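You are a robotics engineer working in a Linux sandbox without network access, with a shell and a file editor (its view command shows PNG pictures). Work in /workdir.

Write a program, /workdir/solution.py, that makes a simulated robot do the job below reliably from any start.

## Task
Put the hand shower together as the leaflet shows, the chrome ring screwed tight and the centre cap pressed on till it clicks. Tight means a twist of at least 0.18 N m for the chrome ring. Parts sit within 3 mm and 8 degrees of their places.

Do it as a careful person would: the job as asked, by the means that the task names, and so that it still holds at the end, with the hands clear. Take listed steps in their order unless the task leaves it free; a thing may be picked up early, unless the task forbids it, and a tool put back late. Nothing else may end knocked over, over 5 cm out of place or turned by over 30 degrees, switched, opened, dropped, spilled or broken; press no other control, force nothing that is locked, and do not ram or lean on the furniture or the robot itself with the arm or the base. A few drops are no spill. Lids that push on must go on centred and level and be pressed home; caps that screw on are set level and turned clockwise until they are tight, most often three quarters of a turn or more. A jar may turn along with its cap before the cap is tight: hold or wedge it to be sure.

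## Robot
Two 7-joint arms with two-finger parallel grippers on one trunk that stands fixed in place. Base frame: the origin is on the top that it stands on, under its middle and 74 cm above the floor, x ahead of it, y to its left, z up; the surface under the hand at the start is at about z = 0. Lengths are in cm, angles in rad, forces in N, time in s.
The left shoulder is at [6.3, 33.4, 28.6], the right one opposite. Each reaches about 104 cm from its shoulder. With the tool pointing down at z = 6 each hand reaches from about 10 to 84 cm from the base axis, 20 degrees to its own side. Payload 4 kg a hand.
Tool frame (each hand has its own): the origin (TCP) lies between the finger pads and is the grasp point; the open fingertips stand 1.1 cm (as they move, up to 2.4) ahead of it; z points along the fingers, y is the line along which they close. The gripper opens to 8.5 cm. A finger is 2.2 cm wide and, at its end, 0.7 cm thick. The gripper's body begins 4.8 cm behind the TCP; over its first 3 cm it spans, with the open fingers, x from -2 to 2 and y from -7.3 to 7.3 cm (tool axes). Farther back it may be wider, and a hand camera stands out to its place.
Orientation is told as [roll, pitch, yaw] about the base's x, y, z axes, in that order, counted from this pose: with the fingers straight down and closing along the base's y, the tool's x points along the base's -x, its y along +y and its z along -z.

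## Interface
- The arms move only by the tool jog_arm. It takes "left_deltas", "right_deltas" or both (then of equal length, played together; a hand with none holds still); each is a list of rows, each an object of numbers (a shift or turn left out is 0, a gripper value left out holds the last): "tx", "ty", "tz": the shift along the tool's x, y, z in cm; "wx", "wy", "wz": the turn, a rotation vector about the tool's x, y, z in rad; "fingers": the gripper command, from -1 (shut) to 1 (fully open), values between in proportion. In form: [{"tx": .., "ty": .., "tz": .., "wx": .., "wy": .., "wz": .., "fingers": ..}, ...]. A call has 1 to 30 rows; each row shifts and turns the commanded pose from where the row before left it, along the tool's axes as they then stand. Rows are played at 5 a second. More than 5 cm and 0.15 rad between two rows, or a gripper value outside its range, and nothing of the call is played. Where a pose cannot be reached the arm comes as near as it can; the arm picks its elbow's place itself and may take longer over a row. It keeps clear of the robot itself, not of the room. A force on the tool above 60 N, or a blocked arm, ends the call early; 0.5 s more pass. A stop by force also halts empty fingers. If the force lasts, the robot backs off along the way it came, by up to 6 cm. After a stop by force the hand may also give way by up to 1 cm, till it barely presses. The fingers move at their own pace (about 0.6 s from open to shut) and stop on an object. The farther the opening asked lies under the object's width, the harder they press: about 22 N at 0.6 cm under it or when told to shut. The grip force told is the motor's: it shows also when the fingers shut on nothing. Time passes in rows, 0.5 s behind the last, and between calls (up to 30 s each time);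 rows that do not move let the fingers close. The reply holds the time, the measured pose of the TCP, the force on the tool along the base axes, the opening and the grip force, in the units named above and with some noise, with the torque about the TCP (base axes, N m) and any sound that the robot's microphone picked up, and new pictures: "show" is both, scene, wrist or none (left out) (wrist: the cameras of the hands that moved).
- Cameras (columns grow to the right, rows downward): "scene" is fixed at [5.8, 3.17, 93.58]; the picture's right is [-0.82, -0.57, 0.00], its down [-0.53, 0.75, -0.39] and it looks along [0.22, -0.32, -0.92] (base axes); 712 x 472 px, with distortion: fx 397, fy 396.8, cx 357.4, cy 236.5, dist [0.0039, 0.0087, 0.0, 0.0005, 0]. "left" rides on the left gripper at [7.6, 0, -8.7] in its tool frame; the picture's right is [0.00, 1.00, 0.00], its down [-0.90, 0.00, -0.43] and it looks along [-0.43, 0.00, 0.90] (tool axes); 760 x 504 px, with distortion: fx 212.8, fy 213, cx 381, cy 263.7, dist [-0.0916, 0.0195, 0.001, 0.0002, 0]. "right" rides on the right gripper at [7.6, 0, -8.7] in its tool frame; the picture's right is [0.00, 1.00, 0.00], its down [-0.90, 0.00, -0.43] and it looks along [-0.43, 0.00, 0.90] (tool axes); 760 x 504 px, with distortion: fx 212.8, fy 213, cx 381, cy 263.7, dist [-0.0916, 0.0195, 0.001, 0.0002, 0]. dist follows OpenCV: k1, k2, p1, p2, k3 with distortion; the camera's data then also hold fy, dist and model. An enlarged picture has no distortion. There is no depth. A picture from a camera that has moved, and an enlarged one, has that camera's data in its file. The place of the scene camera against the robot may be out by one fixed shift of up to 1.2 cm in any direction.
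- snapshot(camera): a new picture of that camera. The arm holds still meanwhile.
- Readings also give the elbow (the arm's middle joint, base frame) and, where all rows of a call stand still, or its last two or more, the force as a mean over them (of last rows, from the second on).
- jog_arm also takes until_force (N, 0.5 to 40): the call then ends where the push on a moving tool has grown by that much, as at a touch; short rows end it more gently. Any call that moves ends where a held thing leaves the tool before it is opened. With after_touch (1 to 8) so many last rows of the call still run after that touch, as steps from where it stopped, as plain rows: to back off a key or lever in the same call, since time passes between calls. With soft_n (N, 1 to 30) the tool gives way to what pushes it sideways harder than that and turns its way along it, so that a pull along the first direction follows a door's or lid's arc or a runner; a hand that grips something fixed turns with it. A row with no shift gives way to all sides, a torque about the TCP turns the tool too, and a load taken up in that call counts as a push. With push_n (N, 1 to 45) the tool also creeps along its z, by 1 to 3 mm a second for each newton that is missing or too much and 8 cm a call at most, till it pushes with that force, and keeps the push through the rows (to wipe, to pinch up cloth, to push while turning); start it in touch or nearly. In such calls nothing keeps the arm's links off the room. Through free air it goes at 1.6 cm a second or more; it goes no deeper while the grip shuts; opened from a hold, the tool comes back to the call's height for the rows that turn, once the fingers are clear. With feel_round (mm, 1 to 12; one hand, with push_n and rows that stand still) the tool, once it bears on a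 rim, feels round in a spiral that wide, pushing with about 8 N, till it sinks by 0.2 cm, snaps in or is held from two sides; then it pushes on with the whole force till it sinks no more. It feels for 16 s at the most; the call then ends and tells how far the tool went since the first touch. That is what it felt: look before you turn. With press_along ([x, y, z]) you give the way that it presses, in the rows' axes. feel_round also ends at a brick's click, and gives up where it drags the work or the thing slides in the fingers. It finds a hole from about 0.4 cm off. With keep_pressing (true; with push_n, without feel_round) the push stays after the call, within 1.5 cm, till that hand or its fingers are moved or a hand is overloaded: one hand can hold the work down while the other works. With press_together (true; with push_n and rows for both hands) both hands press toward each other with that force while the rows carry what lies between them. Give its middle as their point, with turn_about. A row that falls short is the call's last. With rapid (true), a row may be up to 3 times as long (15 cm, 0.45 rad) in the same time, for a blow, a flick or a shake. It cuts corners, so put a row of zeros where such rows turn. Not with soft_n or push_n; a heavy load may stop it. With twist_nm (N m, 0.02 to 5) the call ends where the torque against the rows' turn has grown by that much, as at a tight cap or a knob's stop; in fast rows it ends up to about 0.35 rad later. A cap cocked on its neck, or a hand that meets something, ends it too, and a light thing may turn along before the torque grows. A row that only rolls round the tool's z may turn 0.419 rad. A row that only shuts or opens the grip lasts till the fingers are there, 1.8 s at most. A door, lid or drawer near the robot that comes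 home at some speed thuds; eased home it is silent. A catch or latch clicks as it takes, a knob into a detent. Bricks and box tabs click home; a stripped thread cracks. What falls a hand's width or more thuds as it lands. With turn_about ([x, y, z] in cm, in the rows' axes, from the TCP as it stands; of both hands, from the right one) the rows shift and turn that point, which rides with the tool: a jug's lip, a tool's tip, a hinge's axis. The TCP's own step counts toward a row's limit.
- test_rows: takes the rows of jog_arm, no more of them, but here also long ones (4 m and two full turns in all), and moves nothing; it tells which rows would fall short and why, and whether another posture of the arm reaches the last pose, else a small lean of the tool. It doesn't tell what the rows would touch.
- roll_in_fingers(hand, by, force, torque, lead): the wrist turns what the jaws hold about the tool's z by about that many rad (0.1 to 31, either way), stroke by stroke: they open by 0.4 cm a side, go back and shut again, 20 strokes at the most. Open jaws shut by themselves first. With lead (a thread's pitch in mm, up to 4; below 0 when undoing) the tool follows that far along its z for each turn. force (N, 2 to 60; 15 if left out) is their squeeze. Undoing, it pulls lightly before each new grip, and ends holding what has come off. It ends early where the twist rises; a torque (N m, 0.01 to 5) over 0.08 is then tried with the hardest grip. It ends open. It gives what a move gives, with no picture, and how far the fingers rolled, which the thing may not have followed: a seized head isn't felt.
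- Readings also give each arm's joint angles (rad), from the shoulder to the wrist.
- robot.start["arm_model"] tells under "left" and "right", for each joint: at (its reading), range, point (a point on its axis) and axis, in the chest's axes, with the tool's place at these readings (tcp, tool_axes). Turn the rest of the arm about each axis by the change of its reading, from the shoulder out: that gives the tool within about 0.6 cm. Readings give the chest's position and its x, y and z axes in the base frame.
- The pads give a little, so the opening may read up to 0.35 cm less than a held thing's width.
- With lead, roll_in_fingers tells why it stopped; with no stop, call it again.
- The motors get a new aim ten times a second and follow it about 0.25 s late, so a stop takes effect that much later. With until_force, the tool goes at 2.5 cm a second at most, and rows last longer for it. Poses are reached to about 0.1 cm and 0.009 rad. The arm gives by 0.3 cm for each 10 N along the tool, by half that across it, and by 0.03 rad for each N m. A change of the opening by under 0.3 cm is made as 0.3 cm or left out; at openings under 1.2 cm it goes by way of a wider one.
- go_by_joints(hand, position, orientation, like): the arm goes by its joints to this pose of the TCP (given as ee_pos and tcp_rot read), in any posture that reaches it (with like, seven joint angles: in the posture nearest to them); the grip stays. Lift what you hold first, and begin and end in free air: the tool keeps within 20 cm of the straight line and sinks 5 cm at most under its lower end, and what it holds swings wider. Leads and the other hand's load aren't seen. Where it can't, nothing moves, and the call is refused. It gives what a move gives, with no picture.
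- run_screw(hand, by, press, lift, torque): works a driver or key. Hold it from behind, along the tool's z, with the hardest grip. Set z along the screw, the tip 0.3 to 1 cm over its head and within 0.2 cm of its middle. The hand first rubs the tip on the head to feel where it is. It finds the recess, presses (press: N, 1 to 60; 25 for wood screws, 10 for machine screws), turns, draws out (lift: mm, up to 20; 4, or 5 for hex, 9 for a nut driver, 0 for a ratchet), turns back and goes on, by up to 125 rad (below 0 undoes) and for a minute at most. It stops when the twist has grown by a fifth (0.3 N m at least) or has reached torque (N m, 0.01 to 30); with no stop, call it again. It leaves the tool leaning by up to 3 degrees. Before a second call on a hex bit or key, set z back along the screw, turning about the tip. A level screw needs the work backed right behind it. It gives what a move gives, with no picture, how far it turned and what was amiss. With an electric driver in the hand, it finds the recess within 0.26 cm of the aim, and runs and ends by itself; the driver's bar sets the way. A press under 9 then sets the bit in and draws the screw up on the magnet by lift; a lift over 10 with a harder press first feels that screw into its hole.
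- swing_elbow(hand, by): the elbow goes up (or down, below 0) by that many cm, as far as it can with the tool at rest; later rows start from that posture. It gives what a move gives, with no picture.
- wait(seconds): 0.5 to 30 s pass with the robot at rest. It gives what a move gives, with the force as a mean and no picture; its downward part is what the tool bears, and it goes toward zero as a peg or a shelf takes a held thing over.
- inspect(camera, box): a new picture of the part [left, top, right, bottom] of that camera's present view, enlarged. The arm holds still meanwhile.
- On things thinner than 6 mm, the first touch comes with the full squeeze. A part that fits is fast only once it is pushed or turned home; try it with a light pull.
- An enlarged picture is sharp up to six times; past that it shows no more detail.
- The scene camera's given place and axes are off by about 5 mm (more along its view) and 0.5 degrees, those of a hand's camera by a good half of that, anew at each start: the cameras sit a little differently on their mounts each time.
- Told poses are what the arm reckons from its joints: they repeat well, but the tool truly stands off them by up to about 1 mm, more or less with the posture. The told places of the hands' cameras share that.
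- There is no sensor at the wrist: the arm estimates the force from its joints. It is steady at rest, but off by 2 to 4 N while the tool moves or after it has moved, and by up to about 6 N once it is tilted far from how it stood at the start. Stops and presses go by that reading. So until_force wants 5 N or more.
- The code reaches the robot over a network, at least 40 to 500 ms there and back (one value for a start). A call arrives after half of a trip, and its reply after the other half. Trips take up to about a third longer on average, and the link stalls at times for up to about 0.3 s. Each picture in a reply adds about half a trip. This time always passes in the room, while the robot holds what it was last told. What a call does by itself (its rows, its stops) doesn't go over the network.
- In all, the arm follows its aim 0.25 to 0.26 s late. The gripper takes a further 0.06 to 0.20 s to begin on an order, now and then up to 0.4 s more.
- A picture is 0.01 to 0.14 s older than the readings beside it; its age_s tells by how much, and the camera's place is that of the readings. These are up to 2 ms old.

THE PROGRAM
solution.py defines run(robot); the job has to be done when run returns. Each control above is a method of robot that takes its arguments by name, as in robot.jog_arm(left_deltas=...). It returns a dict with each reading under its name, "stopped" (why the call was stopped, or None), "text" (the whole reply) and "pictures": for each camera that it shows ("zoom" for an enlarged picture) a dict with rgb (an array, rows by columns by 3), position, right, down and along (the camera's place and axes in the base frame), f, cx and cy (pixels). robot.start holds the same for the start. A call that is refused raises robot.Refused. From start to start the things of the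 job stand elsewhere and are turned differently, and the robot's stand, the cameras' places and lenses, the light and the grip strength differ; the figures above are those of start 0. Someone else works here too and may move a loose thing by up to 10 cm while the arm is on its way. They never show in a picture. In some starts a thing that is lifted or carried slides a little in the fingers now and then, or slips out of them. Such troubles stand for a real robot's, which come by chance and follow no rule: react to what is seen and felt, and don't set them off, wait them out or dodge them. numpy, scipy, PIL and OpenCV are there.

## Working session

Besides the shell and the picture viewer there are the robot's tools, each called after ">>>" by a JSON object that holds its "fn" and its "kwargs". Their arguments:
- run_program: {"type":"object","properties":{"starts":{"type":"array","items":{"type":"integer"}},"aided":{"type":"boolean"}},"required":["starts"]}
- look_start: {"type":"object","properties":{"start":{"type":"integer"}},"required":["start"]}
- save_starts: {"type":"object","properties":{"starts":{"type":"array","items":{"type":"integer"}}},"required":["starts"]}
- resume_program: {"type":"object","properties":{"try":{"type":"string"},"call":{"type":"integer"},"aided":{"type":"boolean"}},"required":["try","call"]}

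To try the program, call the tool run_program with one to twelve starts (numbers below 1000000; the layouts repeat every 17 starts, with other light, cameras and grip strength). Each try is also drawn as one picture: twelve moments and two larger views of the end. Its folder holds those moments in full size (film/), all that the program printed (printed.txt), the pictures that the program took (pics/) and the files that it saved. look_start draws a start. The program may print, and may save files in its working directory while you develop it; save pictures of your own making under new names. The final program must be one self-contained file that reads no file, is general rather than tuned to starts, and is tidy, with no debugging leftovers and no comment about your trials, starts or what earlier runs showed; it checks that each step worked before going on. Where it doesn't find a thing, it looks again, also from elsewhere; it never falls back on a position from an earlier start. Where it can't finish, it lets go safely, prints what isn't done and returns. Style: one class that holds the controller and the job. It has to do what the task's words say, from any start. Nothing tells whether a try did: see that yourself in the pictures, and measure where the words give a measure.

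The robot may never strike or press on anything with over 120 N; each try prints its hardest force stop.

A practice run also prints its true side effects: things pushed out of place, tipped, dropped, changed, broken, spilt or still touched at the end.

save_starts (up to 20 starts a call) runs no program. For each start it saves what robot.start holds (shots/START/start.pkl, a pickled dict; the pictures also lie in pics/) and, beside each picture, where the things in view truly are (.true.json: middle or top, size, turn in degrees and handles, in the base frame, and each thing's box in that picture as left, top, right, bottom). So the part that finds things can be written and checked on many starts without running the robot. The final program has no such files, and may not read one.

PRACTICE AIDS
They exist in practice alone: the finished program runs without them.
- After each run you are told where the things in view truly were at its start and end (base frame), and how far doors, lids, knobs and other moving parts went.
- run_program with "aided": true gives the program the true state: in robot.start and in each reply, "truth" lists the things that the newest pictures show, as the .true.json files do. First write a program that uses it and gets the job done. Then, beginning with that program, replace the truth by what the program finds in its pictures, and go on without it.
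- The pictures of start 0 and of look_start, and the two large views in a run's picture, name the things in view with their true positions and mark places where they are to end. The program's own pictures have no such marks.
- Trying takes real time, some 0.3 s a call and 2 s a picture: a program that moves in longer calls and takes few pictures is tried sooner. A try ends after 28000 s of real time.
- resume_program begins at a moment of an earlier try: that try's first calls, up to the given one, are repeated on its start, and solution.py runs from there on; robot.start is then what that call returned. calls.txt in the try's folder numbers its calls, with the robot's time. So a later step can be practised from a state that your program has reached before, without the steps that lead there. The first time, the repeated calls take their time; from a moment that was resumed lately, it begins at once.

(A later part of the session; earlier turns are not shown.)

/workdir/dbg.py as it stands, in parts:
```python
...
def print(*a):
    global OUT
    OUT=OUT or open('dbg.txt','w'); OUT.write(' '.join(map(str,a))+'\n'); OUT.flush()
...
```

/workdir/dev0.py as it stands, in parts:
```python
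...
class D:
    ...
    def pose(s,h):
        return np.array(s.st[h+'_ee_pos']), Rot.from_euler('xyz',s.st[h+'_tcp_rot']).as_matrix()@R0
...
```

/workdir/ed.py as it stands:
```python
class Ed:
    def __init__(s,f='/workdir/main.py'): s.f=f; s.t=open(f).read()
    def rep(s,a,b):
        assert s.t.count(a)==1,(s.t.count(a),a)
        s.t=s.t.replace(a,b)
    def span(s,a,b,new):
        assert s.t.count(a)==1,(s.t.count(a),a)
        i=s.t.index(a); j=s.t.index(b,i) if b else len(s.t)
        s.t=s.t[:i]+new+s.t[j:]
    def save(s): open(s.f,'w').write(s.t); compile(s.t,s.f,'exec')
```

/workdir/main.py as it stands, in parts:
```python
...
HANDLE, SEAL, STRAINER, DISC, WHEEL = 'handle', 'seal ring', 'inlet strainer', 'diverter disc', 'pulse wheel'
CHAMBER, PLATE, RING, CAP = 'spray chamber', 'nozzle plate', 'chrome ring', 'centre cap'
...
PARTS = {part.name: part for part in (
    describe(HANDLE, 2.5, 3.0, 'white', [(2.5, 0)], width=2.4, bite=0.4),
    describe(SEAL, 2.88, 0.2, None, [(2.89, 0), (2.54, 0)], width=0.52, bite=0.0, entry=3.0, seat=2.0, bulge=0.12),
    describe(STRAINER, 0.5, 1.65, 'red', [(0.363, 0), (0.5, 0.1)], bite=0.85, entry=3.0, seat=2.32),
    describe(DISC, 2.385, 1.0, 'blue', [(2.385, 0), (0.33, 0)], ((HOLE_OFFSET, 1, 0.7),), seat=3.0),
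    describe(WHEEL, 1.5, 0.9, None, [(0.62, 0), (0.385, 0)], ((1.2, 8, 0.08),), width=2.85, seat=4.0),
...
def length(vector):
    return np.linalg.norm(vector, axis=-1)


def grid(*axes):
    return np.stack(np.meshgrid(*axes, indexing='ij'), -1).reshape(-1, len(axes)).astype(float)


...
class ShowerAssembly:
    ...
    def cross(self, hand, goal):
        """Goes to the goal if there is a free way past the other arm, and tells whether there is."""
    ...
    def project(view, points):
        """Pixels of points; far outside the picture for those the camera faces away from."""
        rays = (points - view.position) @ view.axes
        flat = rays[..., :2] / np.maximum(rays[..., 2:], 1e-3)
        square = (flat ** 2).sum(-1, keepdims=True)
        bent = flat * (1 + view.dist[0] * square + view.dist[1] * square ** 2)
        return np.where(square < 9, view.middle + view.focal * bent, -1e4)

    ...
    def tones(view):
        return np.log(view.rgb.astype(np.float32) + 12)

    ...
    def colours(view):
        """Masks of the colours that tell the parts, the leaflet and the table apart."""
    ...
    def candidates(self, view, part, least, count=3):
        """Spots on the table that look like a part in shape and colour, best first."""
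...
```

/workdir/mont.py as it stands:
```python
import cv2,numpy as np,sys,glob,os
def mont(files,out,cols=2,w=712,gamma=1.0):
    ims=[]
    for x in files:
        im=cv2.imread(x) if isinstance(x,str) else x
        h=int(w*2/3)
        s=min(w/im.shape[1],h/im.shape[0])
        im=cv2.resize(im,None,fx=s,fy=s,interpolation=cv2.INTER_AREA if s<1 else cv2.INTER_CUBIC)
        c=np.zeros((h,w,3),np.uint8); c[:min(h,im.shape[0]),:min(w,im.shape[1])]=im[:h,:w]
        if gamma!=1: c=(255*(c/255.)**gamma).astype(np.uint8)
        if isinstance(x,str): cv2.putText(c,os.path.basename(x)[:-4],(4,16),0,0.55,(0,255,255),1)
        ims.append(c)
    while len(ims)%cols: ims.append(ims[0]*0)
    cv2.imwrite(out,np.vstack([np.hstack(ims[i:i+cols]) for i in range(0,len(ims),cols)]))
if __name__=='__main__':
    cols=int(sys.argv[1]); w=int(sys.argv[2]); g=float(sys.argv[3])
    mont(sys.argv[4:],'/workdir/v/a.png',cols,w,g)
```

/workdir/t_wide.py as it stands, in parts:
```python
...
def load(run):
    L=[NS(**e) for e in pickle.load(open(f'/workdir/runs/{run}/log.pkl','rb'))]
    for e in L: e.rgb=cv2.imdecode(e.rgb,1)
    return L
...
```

```bash
cd /workdir && for k in 22 24 15 1; do echo "--- $k"; grep -B4 -A1 -E "PRINT.*(did not get|no free)" runs/038_start$k/dbg.txt | sed 's/  */ /g' | cut -c1-330; grep " room " runs/038_start$k/dbg.txt | tail -1; done
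```

```text
--- 22
[159 t239] straighten left 7.5 -> 6.1 q3 -0.48 -> -0.39 dt 1.2 calls 1 [0. 0. 0.]
[161 t242] straighten left 7.7 -> 7.6 q3 -0.43 -> -0.42 dt 0.9 calls 1 [0. 0. 0.]
 [162] STOPPED stopped in row 2 (left hand): the arm was blocked; the commanded pose is now the measured one
[162 t244] elbow left [33.79 36.51 60.01] model [37.27 30.58 56.64] room 11.2 aim [60.01 11.38 9.56 -1.57 0.6 ] [-0.1 0.73 -0.36 1.54 -0.48 0.8 1.65]
PRINT the left hand did not get where it was sent (stopped in row 2 (left hand): the arm was blocked; the commanded pose is now the measured one) glide:213 < cross:385 < travel:374 < overlook:675
[163 t245] free_hands {'seal ring': ([21.6, 6.6, 1.6], 8, 64.0)}
--
[329 t499] straighten left 7.1 -> 2.4 q3 -0.95 -> -0.37 dt 3.2 calls 2 [0. 0. 0.]
[331 t503] straighten left 4.5 -> 6.5 q3 -0.38 -> -0.54 dt 1.3 calls 1 [0. 0. 0.]
 [332] STOPPED stopped in row 3 (left hand): the arm was blocked (upper arm on something outside); the commanded pose is now the measured one
[332 t505] elbow left [27.21 37.19 64.69] model [28.13 27.93 64.02] room 11.0 aim [39.99 7.77 9.56 -1.57 0.6 ] [-0.17 0.55 -0.58 2.12 -0.68 0.45 1.87]
PRINT the left hand did not get where it was sent (stopped in row 3 (left hand): the arm was blocked (upper arm on something outside); the commanded pose is now the measured one) glide:213 < cross:385 < travel:374 < overlook:675
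[333 t506] free_hands {'seal ring': ([21.5, 6.6, 1.7], 4, 59.0), 'inlet strainer': ([36.6, -27.1, 0.5], 90, -20.0), 'diverter disc': ([39.9, -5.4, 0.5], 180, 73.0), 'chrome ring': ([24.6, 3.7, 2.9], 27, -115.0)}
[332 t505]       elbow left [27.21 37.19 64.69] model [28.13 27.93 64.02] room 11.0 aim [39.99  7.77  9.56 -1.57  0.6 ] [-0.17  0.55 -0.58  2.12 -0.68  0.45  1.87]
--- 24
[261 t373] straighten left 14.3 -> 12.0 q3 -0.81 -> -0.69 dt 4.6 calls 2 [0. 0. 0.]
 [262] STOPPED stopped in row 2 (left hand): the arm was blocked (upper arm on something outside); the commanded pose is now the measured one
[262 t374] elbow left [30. 43.59 61.49] model [28.46 30.09 64.06] room 4.4 aim [40.39 11.1 9.55 -1.57 0.6 ] [-0.39 0.68 -0.74 2.17 -0.45 0.3 1.81]
[263 t376] elbow left [27. 41.87 63.91] model [24.68 30. 66.18] room 6.1 aim [41.74 12.2 11.43 -1.33 0.55] [-0.37 0.58 -0.71 2.22 -0.56 0.24 1.65]
PRINT the left hand did not get where it was sent (stopped in row 2 (left hand): the arm was blocked (upper arm on something outside); the commanded pose is now the measured one) glide:213 < cross:385 < travel:374 < overlook:675
[263 t376] free_hands {'seal ring': ([60.2, -0.7, 2.4], 44, -99.0), 'inlet strainer': ([38.9, -2.1, 0.5], 90, 68.0), 'diverter disc': ([63.6, 6.8, 0.5], 180, -103.0), 'nozzle plate': ([41.8, 7.4, 0.5], 6, 86.0), 'centre cap': ([39.6, -3.7, 0.8], 90, 51.0)}
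[266 t378]       elbow left [19.6  39.31 67.89] model [17.94 31.14 68.9 ] room 8.7 aim [41.78 12.38 18.47 -1.32  0.55] [-0.39  0.38 -0.69  2.14 -0.54  0.51  1.54]
--- 15
[292 t547] take right inlet strainer [0. 0. 1.68 0.52 0. ]
[296 t554] sight inlet strainer [0.99, 0.98] [43.06 10.99 1.65 0. ] moved 0.11 err [-0.04 -0.01 -0.05 0. ] tilt 0 (old)
[299 t560] lower to 3.43 got 3.68 [-1.6, 1.4, 1.5] TOUCH
[305 t569] took [0.1 0. 1.26 0.52 0. ] 0.97 [43.08 11.16 3.62 0.52 0. ] [-1.3, 2.7, 10.7]
PRINT the right hand did not get where it was sent (it fell short) glide:213 < move:216 < lift:247 < pick_up:924
[307 t571] free_hands {'seal ring': ([51.3, 12.5, 1.8], 35, -125.0), 'pulse wheel': ([73.1, 18.4, 1.4], 90, 154.0), 'nozzle plate': ([30.9, 6.3, 0.5], 6, 20.0), 'chrome ring': ([47.2, -2.5, 1.9], 180, 67.0)}
[0 t0] room 4.058157 (array([43.7, 23.4,  0. ]), np.float64(1.5600000000000032)) [50.5   1.54]
--- 1
[134 t183] straighten right 8.8 -> 2.2 q3 0.52 -> 0.16 dt 2.7 calls 2 [0. 0. 0.]
[140 t192] overlook [42.46 8.3 ] right [38.78 10.39 29.43 -0.52 0. ]
[142 t193] overlook [42.68 8.09 1.5 ] right [37.91 10.81 15.43 -0.52 0. ]
[144 t196] overlook [42.68 8.09 1.5 ] right [36.04 19.55 9.64 -1.05 0.6 ]
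PRINT no free way for the right hand travel:375 < overlook:675
[145 t196] free_hands {'seal ring': ([45.7, -11.4, 2.0], 41, 162.0)}
[0 t0] room 3.9855409 (array([ 57.7, -13.7,   0. ]), np.float64(1.7208456881689926e-15)) [82.    0.01]
```

```bash
cd /workdir && cat > t_fall.py <<'E'
import pickle,glob,cv2,numpy as np,sys
from types import SimpleNamespace as NS
def view(e): return NS(**{**e,'rgb':cv2.imdecode(e['rgb'],1)})
def cases(run='038'):
    out=[]
    for d in sorted(glob.glob(f'/workdir/runs/{run}_*')):
        L=pickle.load(open(d+'/log.pkl','rb'))
        for i,e in enumerate(L):
            if e['by'].startswith('over ') and i+3<len(L) and L[i+3]['by'].startswith('close '):
                name=e['by'][5:]; out.append(NS(run=d.split('/')[-1],name=name,over=view(e),close=[view(x) for x in L[i+1:i+4]],t=L[i+3]['T'][name]))
    return out
if __name__=='__main__':
    from mont import mont
    C=cases(); print(len(C))
    ims=[]
    for k,c in enumerate(C):
        odd=c.t['tilt']>3 or c.t['foot_top_z'][0]>.05
        if odd:
            im=c.close[0].rgb[...,::-1].copy(); cv2.putText(im,f"{k} {c.name.split()[-1]} t{c.t['tilt']} z{c.t['centre'][2]}",(5,50),0,1.6,(0,255,255),3); ims.append(im)
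    print(len(ims)); mont(ims,'v/a.png',7,230,0.8)
E
python3 t_fall.py
```

```text
51
37
```

View /workdir/v/a.png

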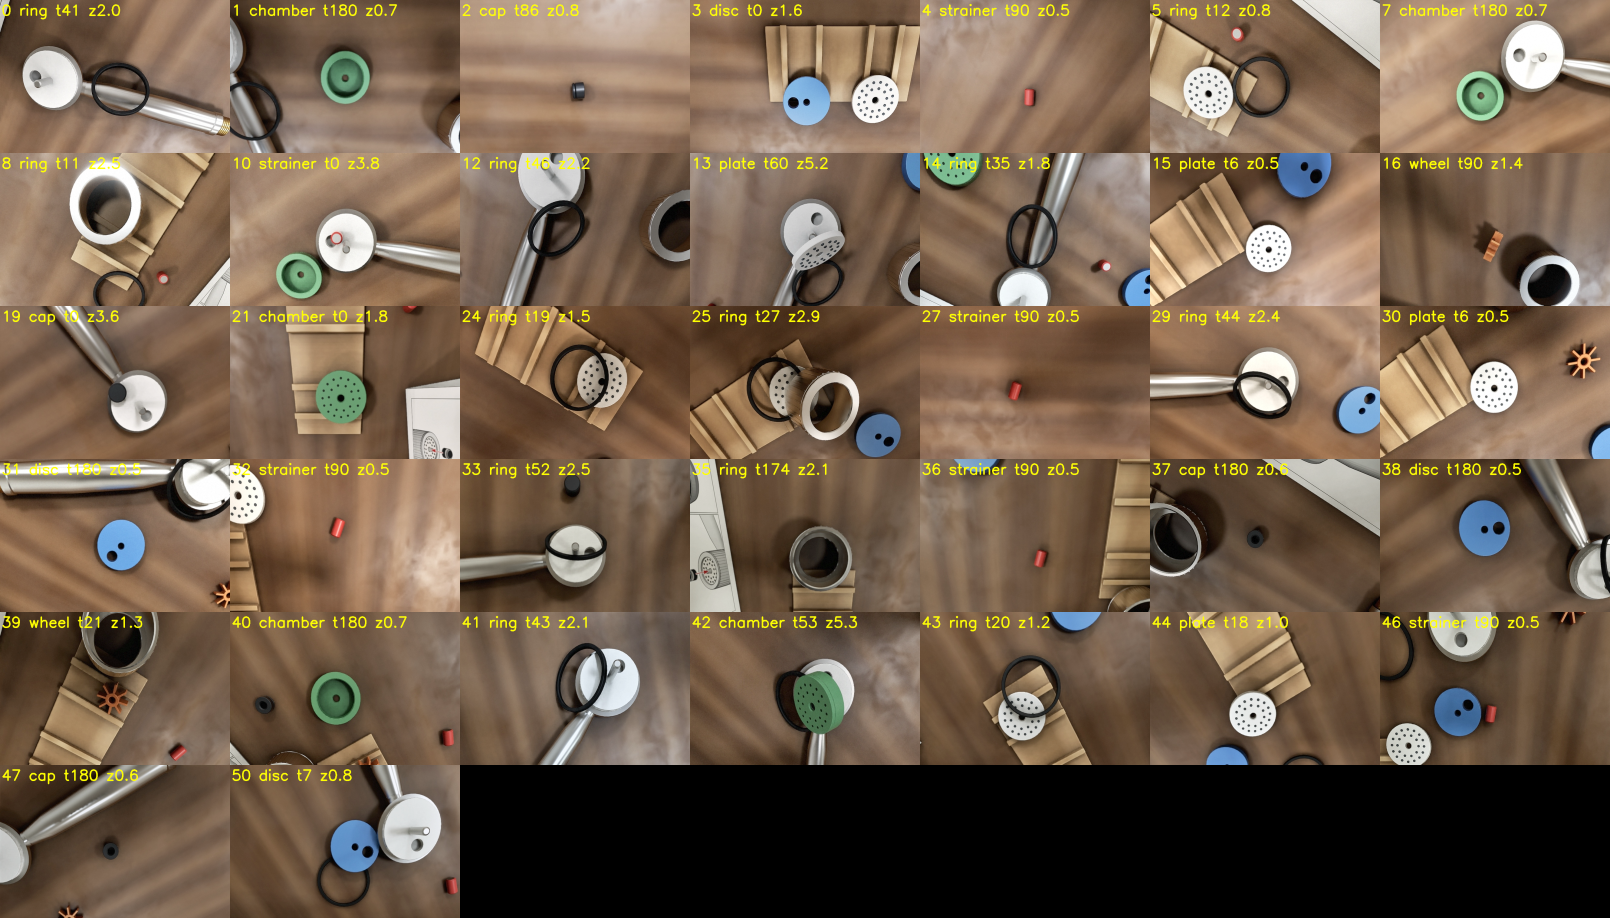

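```bash
cd /workdir && cat > t_space.py <<'E'
import sys,time,pickle,numpy as np,cv2
import main
from main import *
from t_fall import cases
np.set_printoptions(precision=2,suppress=True,linewidth=200)
class S(ShowerAssembly):
    def __init__(s): s.random=np.random.default_rng(0)
    def silhouette(self, view, part, poses):
        """For each pose (centre, axis): pixels on the edges that the view would show, and the way out across each."""
        circle, side = np.arange(24) * np.pi / 12, (-np.pi / 2, np.pi / 2)
        edges = [(radius, angle, 0.5 - depth / part.height, 0) for radius, depth in part.rims + [(part.radius, 0)]
                 for angle in circle[::1 if radius > part.radius / 2 else 3] if depth < 0.5]
        edges += [(part.radius, angle, -0.5, 0) for angle in np.linspace(-1.3, 1.3, 11)]
        edges += [(part.radius, angle, level, 1) for angle in side for level in np.linspace(-0.35, 0.35, 5)]
        radius, angle, level, straight = np.array(edges).T[..., None]
        centre, axis = poses[:, None, :3], poses[:, None, 3:]
        sight = view.position - centre
        axis = axis * np.sign((sight * axis).sum(-1, keepdims=True))
        aside = np.cross(axis, sight)
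        aside /= length(aside)[..., None]
        ahead = np.cross(aside, axis)
        points = centre + radius * (np.cos(angle) * ahead + np.sin(angle) * aside) + level * part.height * axis
        along = np.where(straight, 0.14 * part.height * axis, 0.26 * radius * (np.cos(angle) * aside - np.sin(angle) * ahead))
        pixels = self.project(view, points)
        across = (self.project(view, points + 0.1 * along) - pixels) @ [1j, -1]
        outward = (pixels - self.project(view, centre)) @ [1, 1j]
        return pixels, across * np.sign((across * outward.conj()).real)
    def pose_in_space(self, views, part, guess, spread, N=12000):
        maps = []
        for view in views:
            shrink = min(length(guess - view.position) / view.focal[0] / 0.035, 1)
            image = np.dstack([self.tones(view), self.colours(view)[part.colour] if part.colour else 0 * view.rgb[..., 0]]).astype(np.float32)
            image = cv2.resize(image, None, fx=shrink, fy=shrink, interpolation=cv2.INTER_AREA)
            slope_y, slope_x = np.gradient(cv2.GaussianBlur(image, None, 1.0), axis=(0, 1))
            field = ((slope_x + 1j * slope_y) ** 2)[..., :3].sum(2)
            field /= abs(field) + 0.023 ** 2
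            maps.append((shrink, np.float32(np.dstack([field.real, field.imag, slope_x[..., 3], slope_y[..., 3]]))))
        axes = self.random.normal(size=(N, 3))
        poses = np.column_stack([guess + self.random.uniform(-1, 1, (N, 3)) * spread, axes])
        for blur in BLURS:
            poses[:, 3:] /= length(poses[:, 3:])[:, None]
            score = 0
            for view, (shrink, image) in zip(views, maps):
                pixels, across = self.silhouette(view, part, poses)
                pixels = np.float32((pixels + 0.5) * shrink - 0.5)
                sigma = blur / 0.035
                found = cv2.remap(cv2.GaussianBlur(image, None, sigma), pixels[..., 0], pixels[..., 1], cv2.INTER_LINEAR)
                way = across.conj() / (abs(across) + 1e-9)
                edge = ((found[..., 0] + 1j * found[..., 1]) * way ** 2).real * np.hypot(1, sigma / 2)
                tint = -((found[..., 2] + 1j * found[..., 3]) * way).real * np.hypot(1, sigma) * 2.5
                score += ((np.minimum(edge,1) + TINT*tint) * abs(across)).sum(1) / abs(across).sum(1) / len(views)
            best = poses[np.argsort(-score)[:150]]
            poses = np.vstack([best, best[self.random.integers(150, size=1500)] + self.random.normal(size=(1500, 6)) * blur * np.array([.8]*3+[0.8 / max(part.radius,1)]*3)])
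        return best[0], score.max()
BLURS=(0.4, 0.35,0.3,0.25,0.2,0.16,0.12,0.09,0.07,0.05,0.04,0.03); TINT=1
def one(k):
    c=C[k]; s=S(); part=PARTS[c.name]; g=c.close[0].guess.copy(); g[2]=3; t=time.time()
    p,sc=s.pose_in_space(c.close,part,g,[2.5,2.5,2.8])
    tilt=np.degrees(np.arccos(abs(p[5]))); tt=min(c.t['tilt'],180-c.t['tilt']); e=p[:3]-c.t['centre']
    bad=length(e)>.35 or abs(tilt-tt)>8
    return f"{k} {c.name.split()[0]} tilt {tt} err {e} {tilt-tt:.0f} score {sc:.2f} t{time.time()-t:.0f} {'BAD' if bad else ''}"
if __name__=='__main__':
    import multiprocessing as mp,os
    cv2.setNumThreads(1)
    C=cases(); print(os.cpu_count())
    with mp.Pool(min(8,os.cpu_count())) as P:
        for l in P.map(one,sorted(range(len(C)),key=lambda k:C[k].name)): print(l)
E
OMP_NUM_THREADS=1 python3 t_space.py
```

```text
2
2 centre tilt 86 err [-0.07 -0.03 -0.16] -77 score 0.91 t3 BAD
19 centre tilt 0 err [ 0.09 -0.01 -0.09] 3 score 1.21 t2 
26 centre tilt 0 err [ 0.03 -0.11 -0.19] 2 score 1.42 t2 
37 centre tilt 0 err [ 0.01 -0.01  0.06] 6 score 1.25 t2 
47 centre tilt 0 err [-0.03  0.09 -0.06] 3 score 1.29 t2 
8 chrome tilt 11 err [ 0.15 -0.1  -0.07] -1 score 0.86 t3 
20 chrome tilt 0 err [-0.05  0.01  0.02] 1 score 0.89 t3 
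25 chrome tilt 27 err [ 0.12 -0.17 -0.  ] -1 score 0.88 t3 
35 chrome tilt 6 err [-0.05 -0.01 -0.12] -0 score 0.60 t3 
48 chrome tilt 0 err [-0.04  0.13 -0.04] 1 score 0.89 t3 
3 diverter tilt 0 err [-0.04  0.   -0.12] 1 score 1.54 t2 
9 diverter tilt 0 err [-0.01 -0.06 -0.08] 0 score 1.43 t2 
22 diverter tilt 0 err [-0.    0.   -0.06] 2 score 1.51 t2 
31 diverter tilt 0 err [ 0.04 -0.03 -0.05] 1 score 1.51 t2 
38 diverter tilt 0 err [ 0.05 -0.13 -0.02] 2 score 1.49 t2 
50 diverter tilt 7 err [ 0.01  0.04 -0.03] -2 score 1.34 t2 
4 inlet tilt 90 err [ 0.04 -0.08 -0.19] -3 score 1.27 t2 
10 inlet tilt 0 err [-0.2  -0.29 -0.39] 89 score 0.67 t2 BAD
27 inlet tilt 90 err [ 0.02 -0.1  -0.23] -2 score 1.17 t2 
32 inlet tilt 90 err [ 0.08 -0.04 -0.26] -1 score 1.21 t2 
36 inlet tilt 90 err [ 0.08 -0.03 -0.04] -0 score 1.09 t2 
46 inlet tilt 90 err [-0.01  0.05 -0.17] -5 score 1.16 t2 
6 nozzle tilt 0 err [ 0.02 -0.08 -0.18] 1 score 1.53 t2 
13 nozzle tilt 60 err [ 0.01  0.01 -0.11] 0 score 1.21 t2 
15 nozzle tilt 6 err [-0.01 -0.07 -0.05] 0 score 1.51 t2 
18 nozzle tilt 0 err [-0.07  0.09 -0.14] 3 score 1.61 t2 
30 nozzle tilt 6 err [ 0.01 -0.05  0.05] 0 score 1.61 t2 
34 nozzle tilt 0 err [ 0.07 -0.05  0.16] 1 score 1.66 t2 
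44 nozzle tilt 18 err [-0.03  0.   -0.06] -1 score 1.66 t2 
11 pulse tilt 0 err [ 0.01  0.15 -1.41] 18 score 0.35 t2 BAD
16 pulse tilt 90 err [-0.93 -1.98 -0.56] -21 score 0.48 t2 BAD
23 pulse tilt 0 err [2.86 0.15 0.34] 87 score 0.69 t1 BAD
28 pulse tilt 0 err [-1.61 -2.95  2.03] 75 score 0.55 t1 BAD
39 pulse tilt 21 err [2.2  1.03 0.91] 45 score 0.50 t2 BAD
45 pulse tilt 0 err [-1.19  3.57  0.04] 79 score 0.45 t1 BAD
0 seal tilt 41 err [-0.03 -0.02 -0.01] -1 score 0.92 t2 
5 seal tilt 12 err [ 0.05 -0.1  -0.05] -1 score 0.98 t2 
12 seal tilt 46 err [-0.03  0.08 -0.15] -4 score 0.87 t2 
14 seal tilt 35 err [-0.03 -0.04 -0.  ] 0 score 0.91 t2 
17 seal tilt 0 err [ 0.11  0.08 -0.36] 6 score 0.97 t2 BAD
24 seal tilt 19 err [ 0.05 -0.07 -0.11] -0 score 0.96 t2 
29 seal tilt 44 err [-0.03  0.01 -0.14] -0 score 0.86 t2 
33 seal tilt 52 err [ 0.08 -0.07  0.15] -2 score 0.69 t2 
41 seal tilt 43 err [-0.13  0.05 -0.16] -3 score 0.90 t2 
43 seal tilt 20 err [-0.05  0.08 -0.05] -1 score 0.99 t2 
1 spray tilt 0 err [ 0.03 -0.07 -0.14] 2 score 1.40 t2 
7 spray tilt 0 err [ 0.04 -0.02 -0.24] 1 score 1.37 t2 
21 spray tilt 0 err [-0.01  0.01 -0.13] 2 score 1.48 t2 
40 spray tilt 0 err [ 0.06 -0.02  0.04] 1 score 1.48 t2 
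42 spray tilt 53 err [-0.05  0.08 -0.05] 0 score 1.28 t2 
49 spray tilt 0 err [-0.    0.02 -0.06] 1 score 1.47 t2 
```

```bash
cd /workdir && cat > t_tmp.py <<'E'
from t_space import *
from mont import mont
C=cases(); s=S(); ims=[]
for k,c in enumerate(C):
    if c.name==WHEEL:
        v=c.close[0]; rgb=cv2.GaussianBlur(v.rgb.astype(np.float32),None,1.)+4
        red=np.log(rgb[...,0]/rgb[...,1]); yel=np.log(rgb[...,1]/rgb[...,2]); x,y=s.project(v,np.array(c.t['centre'])).astype(int)
        w=(slice(y-40,y+40),slice(x-40,x+40)); top=red[w]>np.percentile(red[w],80)
        print(k,'median',np.median(red),np.median(yel),'p99',np.percentile(red,98),'wheel',red[w][top].mean(),yel[w][top].mean())
        ims+= [v.rgb[...,::-1].copy(),np.dstack([np.uint8(np.clip((red-np.median(red))*600,0,255))]*3)]
mont(ims,'v/a.png',4,330)
E
python3 t_tmp.py
```

```text
11 median 0.2777831 0.27347186 p99 0.38946643 wheel 0.83430636 0.44574055
16 median 0.26626813 0.26736194 p99 0.48787868 wheel 0.7028121 0.6677565
23 median 0.25519347 0.26570094 p99 0.49464002 wheel 0.75710326 0.49444848
28 median 0.358176 0.3553567 p99 0.6289094 wheel 0.8499505 0.55282617
39 median 0.27660963 0.32631087 p99 0.59392506 wheel 1.0218405 0.6165531
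45 median 0.31227845 0.37955016 p99 0.44486395 wheel 0.85493344 0.47672024
```

View /workdir/v/a.png

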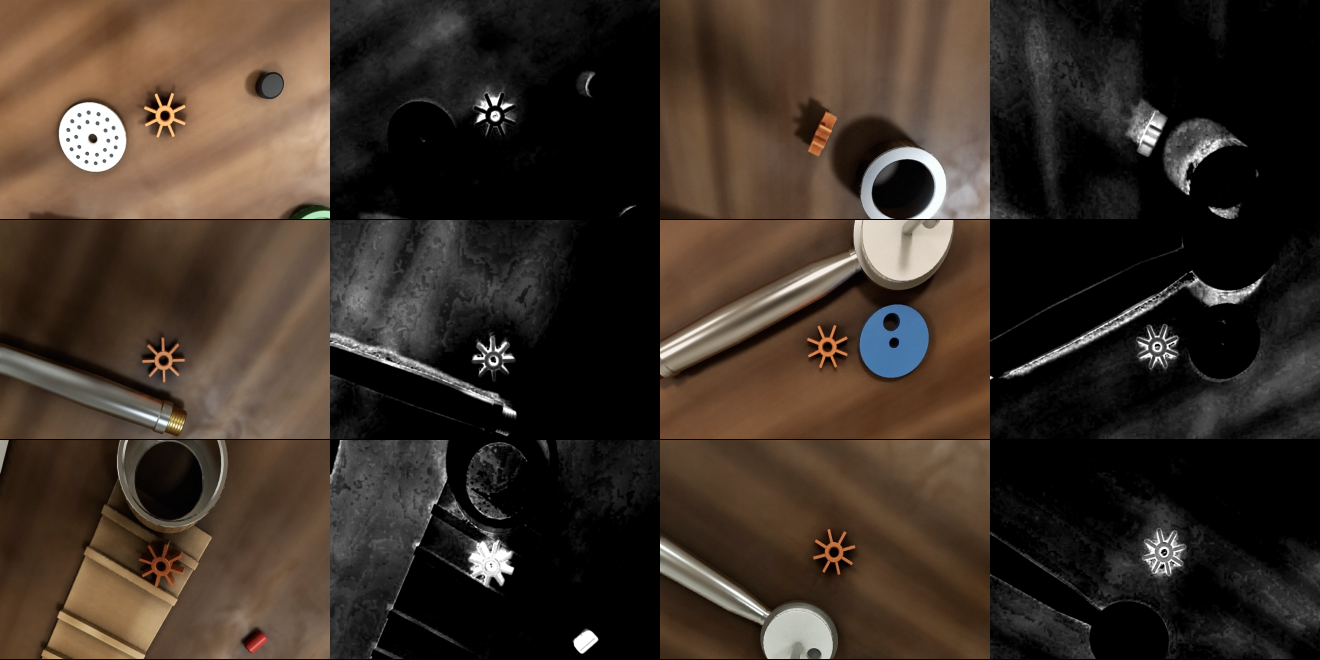

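```bash
cd /workdir && python3 - <<'E'
from ed import Ed
e=Ed('/workdir/t_space.py')
e.span("        circle, side = np.arange","        centre, axis = poses[:, None",'''        circle, front = np.arange(24) * np.pi / 12, np.linspace(-1.3, 1.3, 11)
        edges = [grid([radius], circle, [0.5 - depth / part.height], [0]) for radius, depth in part.rims if depth < 0.5]
        if part.name == WHEEL:
            edges += [grid(VANES, circle, [0.5], [1]), grid([1.4], front, [0], [2])]
        else:
            edges += [grid([part.radius], front, [-0.5], [0]), grid([part.radius], [-1.57, 1.57], np.arange(-2, 3) / 6, [2])]
        radius, angle, level, kind = np.vstack(edges).T[..., None]
''')
e.span("        points = centre + radius","        pixels = self.project(view, points)",'''        out = np.cos(angle) * ahead + np.sin(angle) * aside
        points = centre + radius * out + level * part.height * axis
        along = np.choose(kind.astype(int), [0.26 * radius * np.cross(axis, out), 0.3 * out, 0.17 * part.height * axis])
''')
e.rep("self.random.normal(size=(1500, 6)) * blur * np.array([.8]*3+[0.8 / max(part.radius,1)]*3)","self.random.standard_t(DF, (1500, 6)) * blur * np.array([.6]*3+[0.6 / part.radius]*3)")
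e.rep("for blur in BLURS:","for blur in np.geomspace(0.26 * np.sqrt(part.radius), 0.03, 13):")
e.rep("TINT=1","TINT=1; DF=2; VANES=(0.95,1.25)")
e.save()
E
OMP_NUM_THREADS=1 python3 t_space.py | awk '/BAD|pulse|centre|inlet/'
```

```text
2 centre tilt 86 err [-0.11 -0.04 -0.19] -2 score 1.02 t2 
19 centre tilt 0 err [ 0.07  0.   -0.06] 1 score 1.25 t2 
26 centre tilt 0 err [ 0.03 -0.12 -0.15] 2 score 1.46 t2 
37 centre tilt 0 err [0.02 0.   0.1 ] 8 score 1.23 t2 
47 centre tilt 0 err [-0.03  0.05  0.05] 5 score 1.29 t2 
35 chrome tilt 6 err [-0.04  0.56 -1.73] 15 score 0.57 t3 BAD
4 inlet tilt 90 err [ 0.04 -0.09 -0.16] -3 score 1.33 t2 
10 inlet tilt 0 err [ 0.06 -0.05  0.01] 1 score 0.90 t2 
27 inlet tilt 90 err [ 0.03 -0.1  -0.18] -4 score 1.21 t2 
32 inlet tilt 90 err [ 0.08 -0.04 -0.24] -1 score 1.28 t2 
36 inlet tilt 90 err [ 0.08 -0.02 -0.04] -1 score 1.17 t2 
46 inlet tilt 90 err [-0.02  0.04 -0.19] -4 score 1.26 t2 
11 pulse tilt 0 err [3.41 0.72 0.38] 88 score 0.51 t3 BAD
16 pulse tilt 90 err [-0.86 -1.31 -2.07] -25 score 0.61 t3 BAD
23 pulse tilt 0 err [ 2.38 -0.87  1.54] 89 score 0.76 t3 BAD
28 pulse tilt 0 err [-1.75  0.68 -0.85] 68 score 0.64 t3 BAD
39 pulse tilt 21 err [0.74 0.68 2.32] 60 score 0.61 t3 BAD
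45 pulse tilt 0 err [-1.61  3.47  1.05] 79 score 0.56 t3 BAD/workdir/t_space.py:53: RuntimeWarning: invalid value encountered in divide
  score += ((np.minimum(edge,1) + TINT*tint) * abs(across)).sum(1) / abs(across).sum(1) / len(views)
/workdir/t_space.py:53: RuntimeWarning: invalid value encountered in divide
  score += ((np.minimum(edge,1) + TINT*tint) * abs(across)).sum(1) / abs(across).sum(1) / len(views)
```

```bash
cd /workdir && python3 - <<'E'
from ed import Ed
e=Ed('/workdir/t_space.py')
e.rep("            field /= abs(field) + 0.023 ** 2\n","            field /= abs(field) + 0.023 ** 2\n            field = field - HP*(cv2.GaussianBlur(field.real.copy(),None,35)+1j*cv2.GaussianBlur(field.imag.copy(),None,35))\n")
e.rep("self.colours(view)[part.colour] if part.colour else 0 * view.rgb[..., 0]]","self.tint(view,part)]")
e.rep("    def silhouette(",'''    def tint(self,view,part):
        if part.name==WHEEL:
            rgb = cv2.GaussianBlur(view.rgb.astype(np.float32), None, 1.0) + 4
            red=np.log(rgb[...,0]/rgb[...,1]); return (red>np.median(red)+.2)&(rgb[...,0]>50)
        c=part.colour or {SEAL:'dark'}.get(part.name)
        return self.colours(view)[c] if c else 0 * view.rgb[..., 0]
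    def silhouette(''')
e.rep("for radius, depth in part.rims if depth < 0.5]","for radius, depth in part.rims+[(2.5,0)]*(part.name==RING) if depth < 0.5]")
e.rep("/ abs(across).sum(1) / len","/ (abs(across).sum(1)+1e-9) / len")
e.rep("TINT=1;","TINT=1; HP=float(sys.argv[1]) if len(sys.argv)>1 else 1;")
e.rep("range(len(C)),key","[k for k in range(len(C)) if len(sys.argv)<3 or C[k].name.split()[0] in sys.argv[2:]],key")
e.save()
E
for hp in 0 1; do OMP_NUM_THREADS=1 python3 t_space.py $hp pulse chrome seal; echo; done
```

```text
2
8 chrome tilt 11 err [ 0.07 -0.08 -0.03] -2 score 0.65 t4 
20 chrome tilt 0 err [-0.05  0.03  0.05] 2 score 0.67 t3 
25 chrome tilt 27 err [ 0.11 -0.18 -0.  ] -1 score 0.66 t4 
35 chrome tilt 6 err [-0.1   0.57 -1.91] 18 score 0.56 t4 BAD
48 chrome tilt 0 err [-0.03  0.13 -0.07] 1 score 0.67 t4 
11 pulse tilt 0 err [ 0.08  0.03 -0.25] 20 score 0.64 t3 BAD
16 pulse tilt 90 err [-0.1   0.11 -0.29] -0 score 0.82 t3 
23 pulse tilt 0 err [ 2.42 -0.51  1.02] 88 score 0.93 t3 BAD
28 pulse tilt 0 err [-1.58  0.76 -0.61] 69 score 0.65 t3 BAD
39 pulse tilt 21 err [0.74 0.68 2.33] 59 score 0.65 t3 BAD
45 pulse tilt 0 err [-0.08  0.07 -0.2 ] 7 score 0.60 t3 
0 seal tilt 41 err [-0.05  0.04 -0.17] -4 score 1.10 t2 
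5 seal tilt 12 err [ 0.07 -0.1  -0.1 ] -1 score 1.18 t2 
12 seal tilt 46 err [-0.03  0.09 -0.13] -4 score 0.98 t2 
14 seal tilt 35 err [-0.07 -0.03 -0.07] -3 score 1.08 t2 
17 seal tilt 0 err [-0.03  0.06 -0.17] 3 score 1.26 t2 
24 seal tilt 19 err [ 0.1  -0.06 -0.17] -3 score 1.15 t2 
29 seal tilt 44 err [-0.04 -0.05 -0.15] -3 score 1.06 t2 
33 seal tilt 52 err [ 0.08 -0.02  0.16] -3 score 0.81 t2 
41 seal tilt 43 err [-0.11  0.07 -0.09] -2 score 1.10 t2 
43 seal tilt 20 err [-0.02  0.06 -0.13] 1 score 1.16 t2 

2
8 chrome tilt 11 err [ 0.07 -0.07 -0.03] -2 score 0.52 t4 
20 chrome tilt 0 err [-0.04  0.04  0.05] 2 score 0.56 t3 
25 chrome tilt 27 err [ 0.11 -0.18 -0.04] -1 score 0.57 t3 
35 chrome tilt 6 err [-0.04 -0.04 -0.07] -1 score 0.44 t4 
48 chrome tilt 0 err [-0.05  0.12 -0.01] 1 score 0.56 t3 
11 pulse tilt 0 err [ 0.1   0.03 -0.27] 19 score 0.63 t3 BAD
16 pulse tilt 90 err [-0.09  0.1  -0.22] -1 score 0.79 t3 
23 pulse tilt 0 err [-0.12  0.18 -0.23] 20 score 0.64 t3 BAD
28 pulse tilt 0 err [ 0.19 -0.18 -0.17] 16 score 0.64 t3 BAD
39 pulse tilt 21 err [0.74 0.67 2.33] 59 score 0.56 t3 BAD
45 pulse tilt 0 err [-0.09  0.07 -0.17] 9 score 0.63 t3 BAD
0 seal tilt 41 err [-0.04  0.02 -0.14] -2 score 0.95 t2 
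5 seal tilt 12 err [ 0.06 -0.1  -0.12] -0 score 1.05 t2 
12 seal tilt 46 err [-0.04  0.09 -0.11] -4 score 0.88 t2 
14 seal tilt 35 err [-0.07 -0.02 -0.09] -3 score 0.95 t2 
17 seal tilt 0 err [-0.02  0.07 -0.19] 3 score 1.10 t2 
24 seal tilt 19 err [ 0.06 -0.06 -0.12] -0 score 0.99 t2 
29 seal tilt 44 err [-0.05 -0.03 -0.12] -3 score 0.93 t2 
33 seal tilt 52 err [ 0.07 -0.02  0.18] -4 score 0.71 t2 
41 seal tilt 43 err [-0.12  0.06 -0.11] -2 score 0.97 t2 
43 seal tilt 20 err [-0.03  0.05 -0.12] 0 score 1.02 t2 
```

```bash
cd /workdir && python3 - <<'E'
import glob,re,numpy as np,collections
S=collections.defaultdict(list)
for f in sorted(glob.glob('runs/0[23]*/dbg.txt')):
    L=open(f).read().split('\n')
    for i,l in enumerate(L):
        m=re.search(r'measure_load (.*?) \[(.*?)\].*moved ([\d.]+).*err \[(.*?)\] tilt (\d+)',l)
        if m and int(f[5:8])>=29:
            ch=np.array(re.search(r'change \[(.*)\]',''.join(L[i+1:i+3])).group(1).split(),float)
            S[m.group(1)].append((float(m.group(2).split(',')[0]),float(m.group(3)),int(m.group(5)),np.hypot(*ch[:2])))
for k,v in S.items():
    v=np.array(v); print(k,'score',np.sort(v[:,0])[[0,1,2,3,4,5,6,len(v)//2,-1]],'change',np.sort(v[:,3])[::-1][[0,1,2,3,4,5,6,len(v)//2]].round(2))
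print(sorted(S['seal ring'])[:10])
E
```

```text
Traceback (most recent call last):
  File "<stdin>", line 8, in <module>
ValueError: could not convert string to float: '][84'
```

```bash
cd /workdir && python3 - <<'E'
import glob,re,numpy as np,collections
S=collections.defaultdict(list)
for f in sorted(glob.glob('runs/0[23]*/dbg.txt')):
    L=open(f).read().split('\n')
    for i,l in enumerate(L):
        m=re.search(r'measure_load (.*?) \[(.*?)\].*moved ([\d.]+).*err \[(.*?)\] tilt (\d+)',l)
        if m and int(f[5:8])>=29:
            ch=np.array(re.search(r'change \[(.*?)\]',''.join(L[i+1:i+3])).group(1).split(),float)
            S[m.group(1)].append((float(m.group(2).split(',')[0]),float(m.group(3)),int(m.group(5)),round(float(np.hypot(*ch[:2])),2)))
for k,v in S.items():
    v=np.array(v); print(k,'score',np.sort(v[:,0])[[0,1,2,3,4,5,6,len(v)//2,-1]],'change',np.sort(v[:,3])[::-1][[0,1,2,3,4,5,6,len(v)//2]].round(2))
print(sorted(S['seal ring'])[:10])
E
```

```text
seal ring score [0.46 0.52 0.54 0.55 0.65 0.65 0.7  0.77 0.84] change [0.8  0.57 0.52 0.17 0.16 0.13 0.11 0.08]
inlet strainer score [0.63 0.68 0.68 0.68 0.69 0.7  0.72 0.76 0.88] change [0.21 0.16 0.16 0.14 0.13 0.13 0.12 0.08]
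diverter disc score [0.89 0.9  0.92 0.92 0.92 0.92 0.93 0.94 0.97] change [0.15 0.12 0.11 0.09 0.09 0.08 0.08 0.06]
pulse wheel score [0.58 0.64 0.64 0.68 0.68 0.7  0.7  0.75 0.88] change [0.27 0.13 0.13 0.12 0.11 0.1  0.09 0.07]
spray chamber score [0.71 0.76 0.76 0.78 0.79 0.79 0.84 0.86 0.94] change [0.17 0.16 0.14 0.14 0.13 0.12 0.12 0.1 ]
nozzle plate score [0.78 0.8  0.82 0.84 0.86 0.86 0.87 0.9  0.95] change [0.21 0.12 0.12 0.12 0.11 0.1  0.09 0.07]
chrome ring score [0.68 0.73 0.74 0.75 0.76 0.78 0.8  0.81 0.87] change [0.17 0.14 0.14 0.11 0.11 0.11 0.11 0.06]
centre cap score [0.61 0.68 0.69 0.7  0.7  0.7  0.71 0.74 0.8 ] change [0.69 0.33 0.17 0.14 0.14 0.12 0.11 0.09]
[(0.46, 0.82, 15, 0.8), (0.52, 0.01, 7, 0.09), (0.54, 0.62, 4, 0.52), (0.55, 0.61, 12, 0.57), (0.65, 0.05, 5, 0.11), (0.65, 0.11, 0, 0.17), (0.7, 0.11, 1, 0.08), (0.74, 0.02, 0, 0.04), (0.75, 0.11, 0, 0.08), (0.75, 0.16, 0, 0.04)]
```

```bash
cd /workdir && cat > t_tmp.py <<'E'
from t_space import *
C=cases(); s=S()
for k in sorted(range(len(C)),key=lambda k:C[k].name):
    c=C[k]; v=c.over; s.place={n:p for n,p in v.known.items() if n!=HANDLE}; s.leaflet,s.wall,s.rack,pose=v.room
    for n,t in v.T.items():
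        if n in PARTS and n!=c.name and n not in s.place: s.place[n]=np.array([*t['centre'],0])
    part=PARTS[c.name]; f=s.candidates(v,part,0.05,8)
    d=[length(p[:2]-c.t['centre'][:2]) for p in f]
    hit=[i for i,x in enumerate(d) if x<2.5]
    print(k,c.name,'tilt',c.t['tilt'],'z',c.t['centre'][2],'rank',hit[:1],'err %.1f'%min(d+[99]),'rolled %.1f'%length(pose[:2]-c.t['centre'][:2]),len(f))
E
OMP_NUM_THREADS=1 python3 t_tmp.py | awk '{printf "%-78s", $0} NR%2==0{print ""}'
```

```text
2 centre cap tilt 86 z 0.8 rank [0] err 0.2 rolled 8.6 8                      19 centre cap tilt 0 z 3.6 rank [0] err 0.2 rolled 0.2 8                      
26 centre cap tilt 0 z 0.6 rank [0] err 0.4 rolled 18.6 8                     37 centre cap tilt 180 z 0.6 rank [0] err 0.1 rolled 9.3 8                    
47 centre cap tilt 180 z 0.6 rank [0] err 0.2 rolled 3.2 8                    8 chrome ring tilt 11 z 2.5 rank [0] err 0.3 rolled 2.9 8                     
20 chrome ring tilt 0 z 1.8 rank [0] err 0.0 rolled 4.5 8                     25 chrome ring tilt 27 z 2.9 rank [0] err 1.0 rolled 1.6 8                    
35 chrome ring tilt 174 z 2.1 rank [0] err 0.4 rolled 7.0 8                   48 chrome ring tilt 0 z 1.8 rank [0] err 0.1 rolled 4.8 8                     
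3 diverter disc tilt 0 z 1.6 rank [0] err 0.2 rolled 0.5 7                    9 diverter disc tilt 0 z 0.5 rank [0] err 0.1 rolled 5.0 6                    
22 diverter disc tilt 0 z 0.5 rank [0] err 0.2 rolled 2.1 3                   31 diverter disc tilt 180 z 0.5 rank [0] err 0.0 rolled 5.3 4                 
38 diverter disc tilt 180 z 0.5 rank [0] err 0.1 rolled 6.2 4                 50 diverter disc tilt 7 z 0.8 rank [0] err 0.2 rolled 5.0 2                   
4 inlet strainer tilt 90 z 0.5 rank [1] err 0.5 rolled 10.7 8                 10 inlet strainer tilt 0 z 3.8 rank [0] err 0.7 rolled 0.1 8                  
27 inlet strainer tilt 90 z 0.5 rank [0] err 0.4 rolled 17.0 5                32 inlet strainer tilt 90 z 0.5 rank [0] err 0.4 rolled 2.8 8                 
36 inlet strainer tilt 90 z 0.5 rank [0] err 0.4 rolled 8.8 8                 46 inlet strainer tilt 90 z 0.5 rank [1] err 0.4 rolled 8.1 8                 
6 nozzle plate tilt 0 z 0.3 rank [0] err 0.1 rolled 4.1 8                     13 nozzle plate tilt 60 z 5.2 rank [0] err 0.7 rolled 0.9 8                   
15 nozzle plate tilt 6 z 0.5 rank [0] err 0.1 rolled 2.2 8                    18 nozzle plate tilt 0 z 0.3 rank [0] err 0.1 rolled 5.0 3                    
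30 nozzle plate tilt 6 z 0.5 rank [0] err 0.0 rolled 3.6 8                    34 nozzle plate tilt 0 z 0.3 rank [0] err 0.1 rolled 6.0 6                    
44 nozzle plate tilt 18 z 1.0 rank [0] err 0.1 rolled 1.4 4                   11 pulse wheel tilt 0 z 0.5 rank [0] err 0.2 rolled 11.0 8                    
16 pulse wheel tilt 90 z 1.4 rank [3] err 1.1 rolled 23.4 8                   23 pulse wheel tilt 0 z 0.5 rank [0] err 0.2 rolled 4.1 8                     
28 pulse wheel tilt 0 z 0.5 rank [0] err 0.2 rolled 2.0 8                     39 pulse wheel tilt 21 z 1.3 rank [0] err 0.1 rolled 1.8 8                    
45 pulse wheel tilt 0 z 0.5 rank [0] err 0.1 rolled 0.8 8                     0 seal ring tilt 41 z 2.0 rank [1] err 0.1 rolled 2.5 8                       
5 seal ring tilt 12 z 0.8 rank [0] err 0.0 rolled 2.6 8                       12 seal ring tilt 46 z 2.2 rank [1] err 0.1 rolled 3.5 8                      
14 seal ring tilt 35 z 1.8 rank [1] err 0.0 rolled 2.5 8                      17 seal ring tilt 0 z 0.2 rank [0] err 0.3 rolled 4.5 8                       
24 seal ring tilt 19 z 1.5 rank [] err 7.3 rolled 1.6 8                       29 seal ring tilt 44 z 2.4 rank [0] err 0.5 rolled 2.7 8                      
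33 seal ring tilt 52 z 2.5 rank [0] err 0.9 rolled 2.7 8                      41 seal ring tilt 43 z 2.1 rank [0] err 0.3 rolled 3.1 8                      
43 seal ring tilt 20 z 1.2 rank [1] err 0.0 rolled 3.1 8                      1 spray chamber tilt 180 z 0.7 rank [0] err 0.2 rolled 9.5 4                  
7 spray chamber tilt 180 z 0.7 rank [0] err 0.2 rolled 4.1 4                  21 spray chamber tilt 0 z 1.8 rank [0] err 0.1 rolled 1.0 6                   
40 spray chamber tilt 180 z 0.7 rank [0] err 0.1 rolled 7.2 2                 42 spray chamber tilt 53 z 5.3 rank [0] err 1.6 rolled 1.3 1                  
49 spray chamber tilt 0 z 0.7 rank [0] err 0.1 rolled 5.8 6                   
```

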